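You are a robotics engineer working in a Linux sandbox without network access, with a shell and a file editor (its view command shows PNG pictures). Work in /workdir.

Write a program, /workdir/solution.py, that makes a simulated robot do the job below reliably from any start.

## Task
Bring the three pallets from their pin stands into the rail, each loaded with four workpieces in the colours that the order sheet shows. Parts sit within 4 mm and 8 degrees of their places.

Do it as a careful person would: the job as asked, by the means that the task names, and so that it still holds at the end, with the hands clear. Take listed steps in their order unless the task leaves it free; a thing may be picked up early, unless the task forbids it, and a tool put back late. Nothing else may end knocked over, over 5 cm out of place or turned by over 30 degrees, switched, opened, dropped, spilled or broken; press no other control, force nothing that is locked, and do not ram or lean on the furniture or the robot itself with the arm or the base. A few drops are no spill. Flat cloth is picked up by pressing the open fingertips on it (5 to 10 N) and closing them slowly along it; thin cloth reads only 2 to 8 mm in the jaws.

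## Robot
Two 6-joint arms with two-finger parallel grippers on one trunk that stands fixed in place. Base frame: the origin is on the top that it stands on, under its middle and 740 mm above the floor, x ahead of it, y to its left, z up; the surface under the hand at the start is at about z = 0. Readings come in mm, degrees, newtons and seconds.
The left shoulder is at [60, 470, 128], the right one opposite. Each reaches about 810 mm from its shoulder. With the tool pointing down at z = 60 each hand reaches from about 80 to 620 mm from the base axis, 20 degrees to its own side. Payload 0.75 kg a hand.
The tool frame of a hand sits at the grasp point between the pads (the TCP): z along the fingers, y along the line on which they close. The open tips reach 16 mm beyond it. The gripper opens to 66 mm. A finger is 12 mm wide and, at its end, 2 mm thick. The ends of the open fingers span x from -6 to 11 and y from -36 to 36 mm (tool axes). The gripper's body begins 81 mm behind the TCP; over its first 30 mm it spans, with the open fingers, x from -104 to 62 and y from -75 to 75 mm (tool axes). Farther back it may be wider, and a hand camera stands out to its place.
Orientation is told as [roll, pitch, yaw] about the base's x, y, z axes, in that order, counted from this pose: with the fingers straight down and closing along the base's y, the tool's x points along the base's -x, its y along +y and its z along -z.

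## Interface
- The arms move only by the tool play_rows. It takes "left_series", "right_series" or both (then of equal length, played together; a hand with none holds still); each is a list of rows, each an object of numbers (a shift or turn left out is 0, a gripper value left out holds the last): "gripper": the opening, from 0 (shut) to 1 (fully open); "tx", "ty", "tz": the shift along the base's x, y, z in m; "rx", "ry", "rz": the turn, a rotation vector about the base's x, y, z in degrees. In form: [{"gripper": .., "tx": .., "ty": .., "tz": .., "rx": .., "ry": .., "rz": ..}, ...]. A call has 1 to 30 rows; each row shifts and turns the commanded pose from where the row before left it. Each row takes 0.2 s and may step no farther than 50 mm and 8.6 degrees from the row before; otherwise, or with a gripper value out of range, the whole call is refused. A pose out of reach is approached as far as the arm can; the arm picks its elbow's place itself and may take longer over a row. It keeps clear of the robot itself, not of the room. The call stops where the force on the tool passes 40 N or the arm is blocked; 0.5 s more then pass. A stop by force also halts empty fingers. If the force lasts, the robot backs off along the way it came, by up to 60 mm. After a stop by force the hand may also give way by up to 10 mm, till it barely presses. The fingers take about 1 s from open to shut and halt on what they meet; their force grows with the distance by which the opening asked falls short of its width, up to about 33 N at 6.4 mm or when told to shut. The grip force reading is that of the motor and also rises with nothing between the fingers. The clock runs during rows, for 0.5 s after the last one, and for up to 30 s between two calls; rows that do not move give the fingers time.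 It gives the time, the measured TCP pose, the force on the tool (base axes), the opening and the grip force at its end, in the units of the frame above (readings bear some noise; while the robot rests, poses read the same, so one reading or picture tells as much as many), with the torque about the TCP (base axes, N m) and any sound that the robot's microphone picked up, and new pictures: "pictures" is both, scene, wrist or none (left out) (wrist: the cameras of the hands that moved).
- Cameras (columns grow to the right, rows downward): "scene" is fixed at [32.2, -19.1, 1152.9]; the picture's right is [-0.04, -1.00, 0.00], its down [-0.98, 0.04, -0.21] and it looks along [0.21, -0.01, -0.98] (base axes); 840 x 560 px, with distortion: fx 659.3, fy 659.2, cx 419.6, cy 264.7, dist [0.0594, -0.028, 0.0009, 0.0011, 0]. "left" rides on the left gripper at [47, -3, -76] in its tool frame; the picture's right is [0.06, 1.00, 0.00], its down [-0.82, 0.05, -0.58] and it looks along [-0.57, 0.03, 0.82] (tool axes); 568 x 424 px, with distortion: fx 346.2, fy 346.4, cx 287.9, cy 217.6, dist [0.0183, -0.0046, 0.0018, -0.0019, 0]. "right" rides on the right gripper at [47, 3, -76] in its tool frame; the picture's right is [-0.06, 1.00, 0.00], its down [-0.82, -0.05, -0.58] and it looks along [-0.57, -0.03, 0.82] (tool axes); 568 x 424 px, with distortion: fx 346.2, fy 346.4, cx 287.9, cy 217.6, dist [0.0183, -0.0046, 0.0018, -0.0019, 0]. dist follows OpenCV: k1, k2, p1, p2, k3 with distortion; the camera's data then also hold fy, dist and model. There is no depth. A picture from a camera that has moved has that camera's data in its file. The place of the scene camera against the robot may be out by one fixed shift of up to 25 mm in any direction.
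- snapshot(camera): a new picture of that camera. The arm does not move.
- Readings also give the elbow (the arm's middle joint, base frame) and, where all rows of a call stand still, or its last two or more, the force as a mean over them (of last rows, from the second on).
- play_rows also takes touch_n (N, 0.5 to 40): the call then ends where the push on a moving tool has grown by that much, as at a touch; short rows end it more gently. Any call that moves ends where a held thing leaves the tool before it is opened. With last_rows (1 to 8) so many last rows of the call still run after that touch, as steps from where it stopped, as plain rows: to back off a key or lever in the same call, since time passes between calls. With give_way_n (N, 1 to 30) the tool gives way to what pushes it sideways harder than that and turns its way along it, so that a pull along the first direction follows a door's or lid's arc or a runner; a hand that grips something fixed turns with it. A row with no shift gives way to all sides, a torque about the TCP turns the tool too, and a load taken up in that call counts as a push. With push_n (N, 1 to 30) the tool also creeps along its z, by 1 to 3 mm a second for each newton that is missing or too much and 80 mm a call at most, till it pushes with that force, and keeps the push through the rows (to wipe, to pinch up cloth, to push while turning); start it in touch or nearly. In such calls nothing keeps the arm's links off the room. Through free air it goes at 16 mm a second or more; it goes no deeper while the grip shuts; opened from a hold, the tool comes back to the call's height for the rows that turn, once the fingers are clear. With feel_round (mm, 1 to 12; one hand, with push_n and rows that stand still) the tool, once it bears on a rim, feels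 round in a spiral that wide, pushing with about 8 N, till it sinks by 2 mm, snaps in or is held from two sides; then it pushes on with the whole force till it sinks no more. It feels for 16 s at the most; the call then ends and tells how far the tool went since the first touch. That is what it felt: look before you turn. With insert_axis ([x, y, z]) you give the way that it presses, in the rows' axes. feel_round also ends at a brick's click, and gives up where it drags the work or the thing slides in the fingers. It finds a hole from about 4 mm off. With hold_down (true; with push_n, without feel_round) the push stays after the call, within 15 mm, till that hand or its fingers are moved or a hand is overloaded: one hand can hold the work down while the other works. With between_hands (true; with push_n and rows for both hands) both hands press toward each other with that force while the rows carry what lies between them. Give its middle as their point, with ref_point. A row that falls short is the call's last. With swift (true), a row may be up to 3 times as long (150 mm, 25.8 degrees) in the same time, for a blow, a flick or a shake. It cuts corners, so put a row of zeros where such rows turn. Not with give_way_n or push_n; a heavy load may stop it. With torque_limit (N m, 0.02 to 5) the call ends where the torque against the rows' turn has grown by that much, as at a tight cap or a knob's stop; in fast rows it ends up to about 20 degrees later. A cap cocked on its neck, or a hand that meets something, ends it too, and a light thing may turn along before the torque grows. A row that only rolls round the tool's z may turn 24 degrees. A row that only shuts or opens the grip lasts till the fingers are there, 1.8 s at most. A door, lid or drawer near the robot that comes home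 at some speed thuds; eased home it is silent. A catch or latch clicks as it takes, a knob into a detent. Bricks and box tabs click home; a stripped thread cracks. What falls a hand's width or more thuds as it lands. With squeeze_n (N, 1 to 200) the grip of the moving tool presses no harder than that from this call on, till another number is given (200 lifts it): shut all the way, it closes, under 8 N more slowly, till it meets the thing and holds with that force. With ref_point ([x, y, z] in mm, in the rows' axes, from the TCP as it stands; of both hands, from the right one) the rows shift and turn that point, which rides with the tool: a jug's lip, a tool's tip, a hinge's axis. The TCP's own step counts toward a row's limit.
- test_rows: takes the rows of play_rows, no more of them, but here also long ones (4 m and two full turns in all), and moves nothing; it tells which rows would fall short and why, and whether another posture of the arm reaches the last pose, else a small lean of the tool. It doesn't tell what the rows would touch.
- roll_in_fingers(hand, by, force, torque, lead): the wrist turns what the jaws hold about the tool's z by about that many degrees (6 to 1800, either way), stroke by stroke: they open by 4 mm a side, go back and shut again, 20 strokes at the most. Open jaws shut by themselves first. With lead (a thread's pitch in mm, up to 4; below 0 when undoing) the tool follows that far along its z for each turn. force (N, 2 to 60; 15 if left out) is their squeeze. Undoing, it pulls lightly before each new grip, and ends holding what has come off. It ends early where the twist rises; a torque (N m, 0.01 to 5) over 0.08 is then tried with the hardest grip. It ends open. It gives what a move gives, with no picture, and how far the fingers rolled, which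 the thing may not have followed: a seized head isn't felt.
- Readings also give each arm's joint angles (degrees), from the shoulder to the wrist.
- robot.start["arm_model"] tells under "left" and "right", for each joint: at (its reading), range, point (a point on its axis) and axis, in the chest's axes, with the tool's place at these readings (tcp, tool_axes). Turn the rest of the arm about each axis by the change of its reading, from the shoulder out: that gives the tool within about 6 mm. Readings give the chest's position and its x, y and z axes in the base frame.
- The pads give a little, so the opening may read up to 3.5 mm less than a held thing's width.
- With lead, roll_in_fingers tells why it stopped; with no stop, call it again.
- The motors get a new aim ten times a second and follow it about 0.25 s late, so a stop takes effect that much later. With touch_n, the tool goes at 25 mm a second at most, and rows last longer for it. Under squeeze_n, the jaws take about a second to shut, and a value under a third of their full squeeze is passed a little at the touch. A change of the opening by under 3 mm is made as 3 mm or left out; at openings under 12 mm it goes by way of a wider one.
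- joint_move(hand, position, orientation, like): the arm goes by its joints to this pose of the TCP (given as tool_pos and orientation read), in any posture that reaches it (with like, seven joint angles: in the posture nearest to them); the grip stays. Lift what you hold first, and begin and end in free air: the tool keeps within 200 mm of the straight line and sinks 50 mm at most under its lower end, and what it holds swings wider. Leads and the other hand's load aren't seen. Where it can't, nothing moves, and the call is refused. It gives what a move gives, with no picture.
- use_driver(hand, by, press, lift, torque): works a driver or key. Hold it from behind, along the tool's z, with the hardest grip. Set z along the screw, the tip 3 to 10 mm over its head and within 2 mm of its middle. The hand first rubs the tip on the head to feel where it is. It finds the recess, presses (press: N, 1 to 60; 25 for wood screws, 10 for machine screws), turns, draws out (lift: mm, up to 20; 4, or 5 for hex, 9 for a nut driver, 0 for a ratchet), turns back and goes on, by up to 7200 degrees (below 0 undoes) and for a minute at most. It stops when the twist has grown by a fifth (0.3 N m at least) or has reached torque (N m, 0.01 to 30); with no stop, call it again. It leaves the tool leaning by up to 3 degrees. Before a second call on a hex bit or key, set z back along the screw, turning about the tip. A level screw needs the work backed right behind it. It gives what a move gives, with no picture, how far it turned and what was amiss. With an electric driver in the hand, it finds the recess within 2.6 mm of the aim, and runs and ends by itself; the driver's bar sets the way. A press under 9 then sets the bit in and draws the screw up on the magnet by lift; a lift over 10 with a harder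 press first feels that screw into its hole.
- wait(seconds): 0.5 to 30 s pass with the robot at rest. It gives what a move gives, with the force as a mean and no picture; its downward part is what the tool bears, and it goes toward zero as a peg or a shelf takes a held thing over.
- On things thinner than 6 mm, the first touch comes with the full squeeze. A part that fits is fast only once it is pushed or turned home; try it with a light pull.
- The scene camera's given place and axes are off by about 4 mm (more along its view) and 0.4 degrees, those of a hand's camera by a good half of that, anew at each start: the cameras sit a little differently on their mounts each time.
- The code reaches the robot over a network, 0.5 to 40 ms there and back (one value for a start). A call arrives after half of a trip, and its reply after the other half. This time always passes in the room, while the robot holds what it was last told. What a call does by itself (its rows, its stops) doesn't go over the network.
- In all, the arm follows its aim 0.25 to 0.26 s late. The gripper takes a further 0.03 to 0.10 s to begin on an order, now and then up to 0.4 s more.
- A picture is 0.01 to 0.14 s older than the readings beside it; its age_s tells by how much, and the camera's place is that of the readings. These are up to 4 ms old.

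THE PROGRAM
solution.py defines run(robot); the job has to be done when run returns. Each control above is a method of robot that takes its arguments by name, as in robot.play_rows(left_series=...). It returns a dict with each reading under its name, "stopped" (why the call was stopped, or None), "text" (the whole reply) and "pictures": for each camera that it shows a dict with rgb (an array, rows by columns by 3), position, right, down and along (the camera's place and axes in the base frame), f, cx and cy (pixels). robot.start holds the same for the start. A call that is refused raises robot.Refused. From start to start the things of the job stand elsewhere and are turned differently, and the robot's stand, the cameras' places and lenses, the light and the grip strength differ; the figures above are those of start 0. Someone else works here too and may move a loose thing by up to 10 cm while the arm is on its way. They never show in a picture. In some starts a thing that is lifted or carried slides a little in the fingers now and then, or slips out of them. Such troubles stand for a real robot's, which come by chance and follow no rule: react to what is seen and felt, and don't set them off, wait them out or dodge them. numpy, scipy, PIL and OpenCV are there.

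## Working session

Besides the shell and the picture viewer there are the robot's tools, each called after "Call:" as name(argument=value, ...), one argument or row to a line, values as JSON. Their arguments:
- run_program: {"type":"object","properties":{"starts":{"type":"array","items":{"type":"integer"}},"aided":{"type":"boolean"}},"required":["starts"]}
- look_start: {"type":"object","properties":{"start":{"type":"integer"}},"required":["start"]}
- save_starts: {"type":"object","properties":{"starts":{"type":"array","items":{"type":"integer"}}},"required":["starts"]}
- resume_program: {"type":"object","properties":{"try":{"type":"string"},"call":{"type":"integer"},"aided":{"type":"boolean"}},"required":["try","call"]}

Start 0 reads:
t: 0.0
left_tool_pos: [306.6, 419.9, 287.3]
left_orientation: [0.2, 1.0, 0.0]
left_wrist_force: [-0.3, -0.1, 0.4]
left_moment: [0.02, -0.02, -0.05]
left_finger_gap: 65.9
left_grasp_force: 0.2
left_joint angles: [11.5, -18.7, 0.0, 98.0, 0.0, 101.8, 11.4]
left_elbow: [20.9, 478.1, 431.1]
right_tool_pos: [411.5, -559.8, 204.0]
right_orientation: [0.3, 1.6, -0.3]
right_wrist_force: [0.5, -0.3, -0.2]
right_moment: [0.01, -0.04, 0.01]
right_finger_gap: 65.9
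right_grasp_force: 0.1
right_joint angles: [-14.3, 1.8, 0.0, 92.5, -0.1, 87.4, -14.1]
right_elbow: [127.0, -486.9, 426.0]
chest position: [-0.1, -0.2, 127.9]
chest axes: [[1.0, 0.0004, 0.0], [-0.0004, 1.0, 0.0], [0.0, 0.0, 1.0]]
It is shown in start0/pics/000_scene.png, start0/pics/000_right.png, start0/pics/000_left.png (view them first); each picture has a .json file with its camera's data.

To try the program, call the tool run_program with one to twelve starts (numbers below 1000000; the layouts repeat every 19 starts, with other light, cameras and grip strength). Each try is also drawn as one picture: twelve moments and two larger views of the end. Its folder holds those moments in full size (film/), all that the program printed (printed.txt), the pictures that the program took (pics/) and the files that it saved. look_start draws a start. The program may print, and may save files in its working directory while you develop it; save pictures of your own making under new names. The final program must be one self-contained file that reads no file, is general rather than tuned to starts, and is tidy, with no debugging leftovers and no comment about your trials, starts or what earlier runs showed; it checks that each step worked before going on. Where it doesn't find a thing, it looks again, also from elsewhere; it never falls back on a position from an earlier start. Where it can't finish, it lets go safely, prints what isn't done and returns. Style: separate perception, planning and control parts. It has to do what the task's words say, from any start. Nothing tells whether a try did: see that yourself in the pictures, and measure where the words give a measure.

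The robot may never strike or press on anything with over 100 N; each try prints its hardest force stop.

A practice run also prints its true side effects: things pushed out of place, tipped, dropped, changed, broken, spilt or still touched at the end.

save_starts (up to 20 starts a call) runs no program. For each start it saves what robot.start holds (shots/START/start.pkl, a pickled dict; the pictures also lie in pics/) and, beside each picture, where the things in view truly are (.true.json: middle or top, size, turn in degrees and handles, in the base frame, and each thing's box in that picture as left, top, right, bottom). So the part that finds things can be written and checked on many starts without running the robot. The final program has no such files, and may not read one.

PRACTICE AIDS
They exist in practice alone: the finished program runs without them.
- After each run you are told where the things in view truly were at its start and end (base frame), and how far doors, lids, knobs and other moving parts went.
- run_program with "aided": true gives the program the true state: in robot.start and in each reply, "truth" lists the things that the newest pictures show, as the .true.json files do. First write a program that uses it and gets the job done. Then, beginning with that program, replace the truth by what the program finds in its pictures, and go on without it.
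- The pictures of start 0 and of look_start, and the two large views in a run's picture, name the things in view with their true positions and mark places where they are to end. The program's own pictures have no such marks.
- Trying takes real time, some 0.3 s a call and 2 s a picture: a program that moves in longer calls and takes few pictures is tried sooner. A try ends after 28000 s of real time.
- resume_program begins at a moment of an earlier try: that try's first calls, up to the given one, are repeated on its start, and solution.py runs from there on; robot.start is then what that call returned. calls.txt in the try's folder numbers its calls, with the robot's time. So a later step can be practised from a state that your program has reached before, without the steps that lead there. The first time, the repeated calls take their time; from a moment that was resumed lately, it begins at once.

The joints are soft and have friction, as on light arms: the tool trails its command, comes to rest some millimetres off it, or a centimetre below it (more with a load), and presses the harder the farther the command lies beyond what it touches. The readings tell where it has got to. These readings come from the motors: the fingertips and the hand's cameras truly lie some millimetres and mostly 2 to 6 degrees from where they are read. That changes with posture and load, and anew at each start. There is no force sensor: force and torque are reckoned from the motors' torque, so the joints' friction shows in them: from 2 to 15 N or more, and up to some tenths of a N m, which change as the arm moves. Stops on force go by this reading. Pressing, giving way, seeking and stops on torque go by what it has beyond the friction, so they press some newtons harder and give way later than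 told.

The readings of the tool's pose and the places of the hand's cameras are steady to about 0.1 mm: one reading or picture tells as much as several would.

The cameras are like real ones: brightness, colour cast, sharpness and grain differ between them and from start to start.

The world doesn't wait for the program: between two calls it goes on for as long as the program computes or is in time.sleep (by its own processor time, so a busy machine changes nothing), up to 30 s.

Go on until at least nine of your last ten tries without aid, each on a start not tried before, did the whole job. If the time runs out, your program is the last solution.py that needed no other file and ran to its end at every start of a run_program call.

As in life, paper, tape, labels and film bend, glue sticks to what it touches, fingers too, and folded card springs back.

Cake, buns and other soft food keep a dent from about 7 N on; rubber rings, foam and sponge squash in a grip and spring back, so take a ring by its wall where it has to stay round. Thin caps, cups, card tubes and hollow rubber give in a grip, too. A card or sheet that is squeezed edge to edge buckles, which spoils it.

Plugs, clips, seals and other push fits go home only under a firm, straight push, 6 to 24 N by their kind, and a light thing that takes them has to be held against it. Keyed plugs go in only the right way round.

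```bash
cd /workdir && ls -laR . | head -50 && nproc && free -g && python3 -c "import numpy, scipy, cv2, PIL; print(numpy.__version__, scipy.__version__, cv2.__version__, PIL.__version__)"; for f in start0/pics/*.json; do echo $f; cat $f; echo; done
```

```text
.:
total 16
drwxr-xr-x  4 agent agent 4096 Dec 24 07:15 .
drwxr-xr-x 22 root  root  4096 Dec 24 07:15 ..
drwxr-xr-x  2 agent agent 4096 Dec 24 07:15 pics
drwxr-xr-x  3 agent agent 4096 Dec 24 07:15 start0

./pics:
total 8
drwxr-xr-x 2 agent agent 4096 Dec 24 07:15 .
drwxr-xr-x 4 agent agent 4096 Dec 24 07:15 ..

./start0:
total 12
drwxr-xr-x 3 agent agent 4096 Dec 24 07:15 .
drwxr-xr-x 4 agent agent 4096 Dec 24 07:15 ..
drwxr-xr-x 2 agent agent 4096 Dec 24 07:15 pics

./start0/pics:
total 1180
drwxr-xr-x 2 agent agent   4096 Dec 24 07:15 .
drwxr-xr-x 3 agent agent   4096 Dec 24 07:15 ..
-rw-r--r-- 1 agent agent    274 Jan  1  1970 000_left.json
-rw-r--r-- 1 agent agent 359043 Jan  1  1970 000_left.png
-rw-r--r-- 1 agent agent    275 Jan  1  1970 000_right.json
-rw-r--r-- 1 agent agent 238904 Jan  1  1970 000_right.png
-rw-r--r-- 1 agent agent    271 Jan  1  1970 000_scene.json
-rw-r--r-- 1 agent agent 585130 Jan  1  1970 000_scene.png
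2
               total        used        free      shared  buff/cache   available
Mem:               3           0           3           0           0           3
Swap:              0           0           0
2.3.5 1.16.1 4.12.0 12.3.0
start0/pics/000_left.json
{"position": [262.0, 416.8, 364.3], "right": [-0.0579, 0.9983, 0.0041], "down": [0.8263, 0.0456, 0.5614], "along": [0.5602, 0.0359, -0.8276], "f": 346.2, "cx": 287.9, "cy": 217.6, "fy": 346.4, "dist": [0.0183, -0.0046, 0.0018, -0.0019, 0], "model": "radial", "age_s": 0.099}
start0/pics/000_right.json
{"position": [365.4, -557.0, 279.7], "right": [0.0658, 0.9978, 0.0023], "down": [0.8315, -0.056, 0.5527], "along": [0.5517, -0.0345, -0.8333], "f": 346.2, "cx": 287.9, "cy": 217.6, "fy": 346.4, "dist": [0.0183, -0.0046, 0.0018, -0.0019, 0], "model": "radial", "age_s": 0.098}
start0/pics/000_scene.json
{"position": [32.2, -19.1, 1152.9], "right": [-0.0359, -0.9994, 0.0], "down": [-0.9771, 0.0351, -0.21], "along": [0.2099, -0.0075, -0.9777], "f": 659.3, "cx": 419.6, "cy": 264.7, "fy": 659.2, "dist": [0.0594, -0.028, 0.0009, 0.0011, 0], "model": "radial", "age_s": 0.086}
```

View /workdir/start0/pics/000_scene.png

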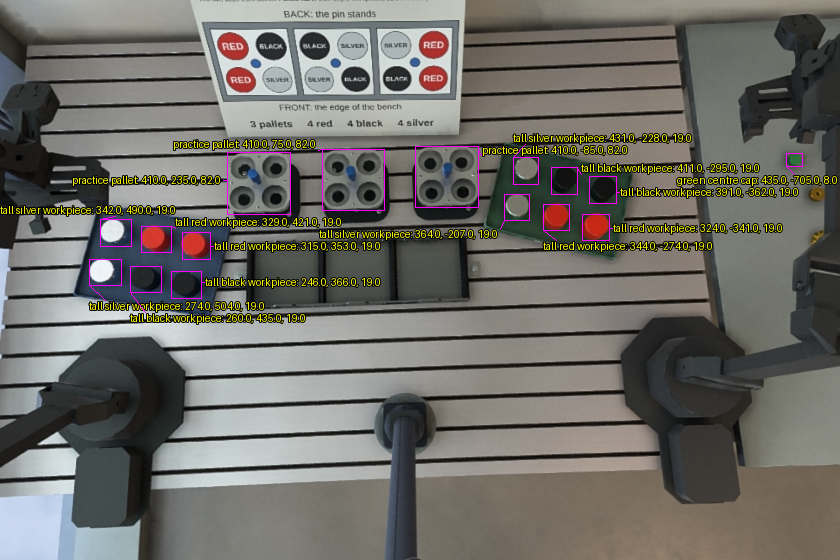

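View /workdir/start0/pics/000_right.png

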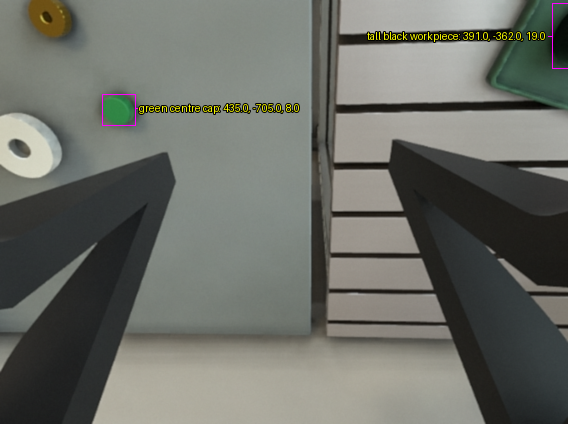

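View /workdir/start0/pics/000_left.png

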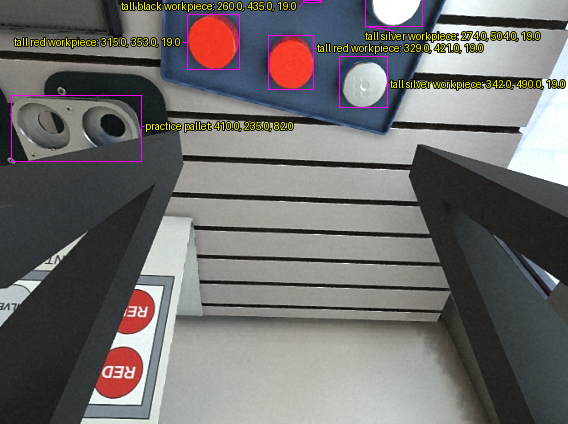

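Call:
save_starts(
  starts=[0,1,2,3,4,5,6,7,8,9,10,11,12,13,14,15,16,17,18],
)

```text
shots/0: start.pkl, pics/000_scene.true.json, pics/000_right.true.json, pics/000_left.true.json
shots/1: start.pkl, pics/000_scene.true.json, pics/000_right.true.json, pics/000_left.true.json
shots/2: start.pkl, pics/000_scene.true.json, pics/000_right.true.json, pics/000_left.true.json
shots/3: start.pkl, pics/000_scene.true.json, pics/000_right.true.json, pics/000_left.true.json
shots/4: start.pkl, pics/000_scene.true.json, pics/000_right.true.json, pics/000_left.true.json
shots/5: start.pkl, pics/000_scene.true.json, pics/000_right.true.json, pics/000_left.true.json
shots/6: start.pkl, pics/000_scene.true.json, pics/000_right.true.json, pics/000_left.true.json
shots/7: start.pkl, pics/000_scene.true.json, pics/000_right.true.json, pics/000_left.true.json
shots/8: start.pkl, pics/000_scene.true.json, pics/000_right.true.json, pics/000_left.true.json
shots/9: start.pkl, pics/000_scene.true.json, pics/000_right.true.json, pics/000_left.true.json
shots/10: start.pkl, pics/000_scene.true.json, pics/000_right.true.json, pics/000_left.true.json
shots/11: start.pkl, pics/000_scene.true.json, pics/000_right.true.json, pics/000_left.true.json
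shots/12: start.pkl, pics/000_scene.true.json, pics/000_right.true.json, pics/000_left.true.json
shots/13: start.pkl, pics/000_scene.true.json, pics/000_right.true.json, pics/000_left.true.json
shots/14: start.pkl, pics/000_scene.true.json, pics/000_right.true.json, pics/000_left.true.json
shots/15: start.pkl, pics/000_scene.true.json, pics/000_right.true.json, pics/000_left.true.json
shots/16: start.pkl, pics/000_scene.true.json, pics/000_right.true.json, pics/000_left.true.json
shots/17: start.pkl, pics/000_scene.true.json, pics/000_right.true.json, pics/000_left.true.json
shots/18: start.pkl, pics/000_scene.true.json, pics/000_right.true.json, pics/000_left.true.json
```

```bash
cd /workdir && ls -R shots | head -40
```

```text
shots:
0
1
10
11
12
13
14
15
16
17
18
2
3
4
5
6
7
8
9

shots/0:
pics
start.pkl

shots/0/pics:
000_left.json
000_left.png
000_left.true.json
000_right.json
000_right.png
000_right.true.json
000_scene.json
000_scene.png
000_scene.true.json

shots/1:
pics
start.pkl
```

```bash
cd /workdir && cat shots/0/pics/000_scene.true.json; echo; python3 -c "
import pickle
s=pickle.load(open('shots/0/start.pkl','rb'))
for k,v in s.items():
    if k=='pictures':
        for c,p in v.items(): print(c,{a:(b if a!='rgb' else b.shape) for a,b in p.items()})
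    else: print(k,':',v)
"
```

```text
{"time_s": 0.0, "things": [{"name": "practice pallet", "centre": [410.0, 235.0, 82.0], "size": [104.0, 104.0, 56.0], "yaw": -90.0, "tilt": 0, "foot_top_z": [54.0, 110.0], "box": [227, 152, 290, 214]}, {"name": "practice pallet", "centre": [410.0, 75.0, 82.0], "size": [104.0, 104.0, 56.0], "yaw": -90.0, "tilt": 0, "foot_top_z": [54.0, 110.0], "box": [322, 149, 384, 210]}, {"name": "practice pallet", "centre": [410.0, -85.0, 82.0], "size": [104.0, 104.0, 56.0], "yaw": -90.0, "tilt": 0, "foot_top_z": [54.0, 110.0], "box": [415, 146, 478, 207]}, {"name": "tall red workpiece", "centre": [329.0, 421.0, 19.0], "size": [40.0, 40.0, 30.0], "yaw": 79.0, "tilt": 0, "foot_top_z": [4.0, 34.0], "box": [141, 226, 171, 252]}, {"name": "tall silver workpiece", "centre": [274.0, 504.0, 19.0], "size": [40.0, 40.0, 30.0], "yaw": 79.0, "tilt": 0, "foot_top_z": [4.0, 34.0], "box": [89, 259, 121, 285]}, {"name": "tall red workpiece", "centre": [315.0, 353.0, 19.0], "size": [40.0, 40.0, 30.0], "yaw": 79.0, "tilt": 0, "foot_top_z": [4.0, 34.0], "box": [182, 232, 210, 259]}, {"name": "tall black workpiece", "centre": [246.0, 366.0, 19.0], "size": [40.0, 40.0, 30.0], "yaw": 79.0, "tilt": 0, "foot_top_z": [4.0, 34.0], "box": [171, 271, 201, 298]}, {"name": "tall silver workpiece", "centre": [342.0, 490.0, 19.0], "size": [40.0, 40.0, 30.0], "yaw": 79.0, "tilt": 0, "foot_top_z": [4.0, 34.0], "box": [100, 219, 131, 246]}, {"name": "tall black workpiece", "centre": [411.0, -295.0, 19.0], "size": [40.0, 40.0, 30.0], "yaw": 73.0, "tilt": 0, "foot_top_z": [4.0, 34.0], "box": [551, 167, 577, 194]}, {"name": "tall black workpiece", "centre": [260.0, 435.0, 19.0], "size": [40.0, 40.0, 30.0], "yaw": 79.0, "tilt": 0, "foot_top_z": [4.0, 34.0], "box": [130, 266, 161, 292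]}, {"name": "tall silver workpiece", "centre": [364.0, -207.0, 19.0], "size": [40.0, 40.0, 30.0], "yaw": 73.0, "tilt": 0, "foot_top_z": [4.0, 34.0], "box": [504, 194, 529, 220]}, {"name": "tall black workpiece", "centre": [391.0, -362.0, 19.0], "size": [40.0, 40.0, 30.0], "yaw": 73.0, "tilt": 0, "foot_top_z": [4.0, 34.0], "box": [589, 176, 616, 203]}, {"name": "tall red workpiece", "centre": [324.0, -341.0, 19.0], "size": [40.0, 40.0, 30.0], "yaw": 73.0, "tilt": 0, "foot_top_z": [4.0, 34.0], "box": [582, 214, 609, 240]}, {"name": "tall silver workpiece", "centre": [431.0, -228.0, 19.0], "size": [40.0, 40.0, 30.0], "yaw": 73.0, "tilt": 0, "foot_top_z": [4.0, 34.0], "box": [513, 157, 538, 184]}, {"name": "tall red workpiece", "centre": [344.0, -274.0, 19.0], "size": [40.0, 40.0, 30.0], "yaw": 73.0, "tilt": 0, "foot_top_z": [4.0, 34.0], "box": [543, 204, 569, 230]}, {"name": "green centre cap", "centre": [435.0, -705.0, 8.0], "size": [22.0, 22.0, 15.0], "yaw": -90.0, "tilt": 0, "foot_top_z": [0.0, 15.0], "box": [786, 153, 802, 166]}]}
stopped : None
text : t: 0.0
left_tool_pos: [306.6, 419.9, 287.3]
left_orientation: [0.2, 1.0, 0.0]
left_wrist_force: [-0.3, -0.1, 0.4]
left_moment: [0.02, -0.02, -0.05]
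left_finger_gap: 65.9
left_grasp_force: 0.2
left_joint angles: [11.5, -18.7, 0.0, 98.0, 0.0, 101.8, 11.4]
left_elbow: [20.9, 478.1, 431.1]
right_tool_pos: [411.5, -559.8, 204.0]
right_orientation: [0.3, 1.6, -0.3]
right_wrist_force: [0.5, -0.3, -0.2]
right_moment: [0.01, -0.04, 0.01]
right_finger_gap: 65.9
right_grasp_force: 0.1
right_joint angles: [-14.3, 1.8, 0.0, 92.5, -0.1, 87.4, -14.1]
right_elbow: [127.0, -486.9, 426.0]
chest position: [-0.1, -0.2, 127.9]
chest axes: [[1.0, 0.0004, 0.0], [-0.0004, 1.0, 0.0], [0.0, 0.0, 1.0]]
t : 0.0
left_tool_pos : [306.6, 419.9, 287.3]
left_orientation : [0.2, 1.0, 0.0]
left_wrist_force : [-0.3, -0.1, 0.4]
left_moment : [0.02, -0.02, -0.05]
left_finger_gap : 65.9
left_grasp_force : 0.2
left_joint angles : [11.5, -18.7, 0.0, 98.0, 0.0, 101.8, 11.4]
left_elbow : [20.9, 478.1, 431.1]
right_tool_pos : [411.5, -559.8, 204.0]
right_orientation : [0.3, 1.6, -0.3]
right_wrist_force : [0.5, -0.3, -0.2]
right_moment : [0.01, -0.04, 0.01]
right_finger_gap : 65.9
right_grasp_force : 0.1
right_joint angles : [-14.3, 1.8, 0.0, 92.5, -0.1, 87.4, -14.1]
right_elbow : [127.0, -486.9, 426.0]
chest position : [-0.1, -0.2, 127.9]
chest axes : [[1.0, 0.0004, 0.0], [-0.0004, 1.0, 0.0], [0.0, 0.0, 1.0]]
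scene {'position': array([  32.2,  -19.1, 1152.9]), 'right': array([-0.0359, -0.9994,  0.    ]), 'down': array([-0.9771,  0.0351, -0.21  ]), 'along': array([ 0.2099, -0.0075, -0.9777]), 'f': 659.3, 'cx': 419.6, 'cy': 264.7, 'fy': 659.2, 'dist': array([ 0.0594, -0.028 ,  0.0009,  0.0011,  0.    ]), 'model': 'radial', 'age_s': 0.086, 'rgb': (560, 840, 3)}
right {'position': array([ 365.4, -557. ,  279.7]), 'right': array([0.0658, 0.9978, 0.0023]), 'down': array([ 0.8315, -0.056 ,  0.5527]), 'along': array([ 0.5517, -0.0345, -0.8333]), 'f': 346.2, 'cx': 287.9, 'cy': 217.6, 'fy': 346.4, 'dist': array([ 0.0183, -0.0046,  0.0018, -0.0019,  0.    ]), 'model': 'radial', 'age_s': 0.098, 'rgb': (424, 568, 3)}
left {'position': array([262. , 416.8, 364.3]), 'right': array([-0.0579,  0.9983,  0.0041]), 'down': array([0.8263, 0.0456, 0.5614]), 'along': array([ 0.5602,  0.0359, -0.8276]), 'f': 346.2, 'cx': 287.9, 'cy': 217.6, 'fy': 346.4, 'dist': array([ 0.0183, -0.0046,  0.0018, -0.0019,  0.    ]), 'model': 'radial', 'age_s': 0.099, 'rgb': (424, 568, 3)}
arm_model : {'left': {'at': [11.51, -18.68, 0.0, 97.96, -0.04, 101.77, 11.4], 'range': [[-175.0, 175.0], [-104.0, 70.0], [0.0, 0.0], [2.0, 178.0], [-175.0, 175.0], [-105.0, 126.0], [-175.0, 175.0]], 'point': [[60.0, 470.0, -48.0], [60.0, 470.0, 0.0], [60.0, 470.0, 0.0], [21.1, 477.9, 303.3], [213.7, 438.7, 340.5], [310.0, 419.1, 359.1], [308.1, 419.5, 254.3]], 'axis': [[0.0, 0.0, -1.0], [0.1995, 0.9799, 0.0], [0.0, 0.0, 0.0], [0.1995, 0.9799, 0.0], [-0.9628, 0.1961, -0.1859], [0.1994, 0.9799, 0.0006], [0.018, -0.0043, 0.9998]], 'slides': [False, False, False, False, False, False, False], 'tcp': [306.5, 419.9, 159.4], 'tool_axes': [[-0.9999, 0.0009, 0.0172], [0.001, 1.0, 0.0043], [-0.0172, 0.0043, -0.9998]]}, 'right': {'at': [-14.31,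 1.81, 0.0, 92.47, -0.1, 87.35, -14.06], 'range': [[-175.0, 175.0], [-104.0, 70.0], [0.0, 0.0], [2.0, 178.0], [-175.0, 175.0], [-105.0, 126.0], [-175.0, 175.0]], 'point': [[60.0, -470.0, -48.0], [60.0, -470.0, 0.0], [60.0, -470.0, 0.0], [126.8, -487.0, 298.0], [320.1, -536.3, 283.1], [416.7, -561.0, 275.7], [413.8, -560.4, 171.0]], 'axis': [[0.0, 0.0, 1.0], [0.2472, 0.969, 0.0], [0.0, 0.0, 0.0], [0.2472, 0.969, 0.0], [0.9663, -0.2465, -0.0745], [0.247, 0.969, -0.0017], [-0.0279, 0.0053, -0.9996]], 'slides': [False, False, False, False, False, False, False], 'tcp': [411.2, -559.9, 76.0], 'tool_axes': [[-0.9996, 0.005, 0.0272], [0.0051, 1.0, 0.0052], [-0.0271, 0.0053, -0.9996]]}}
```

View /workdir/shots/0/pics/000_scene.png

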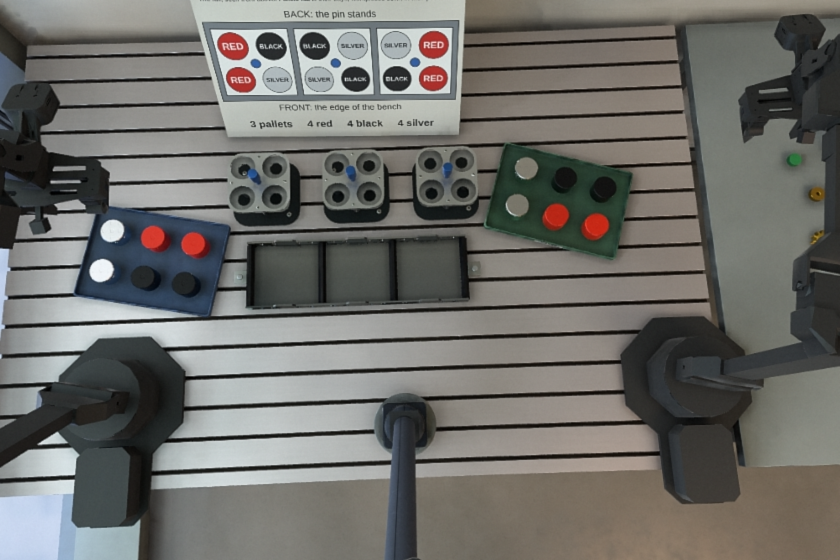

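```bash
cd /workdir && mkdir -p tmp && python3 -c "
import cv2,numpy as np
for g,ids in enumerate([range(1,7),range(7,13),range(13,19)]):
    ims=[]
    for i in ids:
        im=cv2.imread(f'shots/{i}/pics/000_scene.png')
        cv2.putText(im,str(i),(10,540),0,1.2,(0,255,255),2)
        ims.append(im)
    cv2.imwrite(f'tmp/m{g}.png',np.vstack([np.hstack(ims[k:k+2]) for k in (0,2,4)]))
im=cv2.imread('shots/0/pics/000_scene.png')
cv2.imwrite('tmp/z0.png',cv2.resize(im[0:330,180:520],None,fx=4,fy=4,interpolation=cv2.INTER_CUBIC))
"
```

```text
(no output)
```

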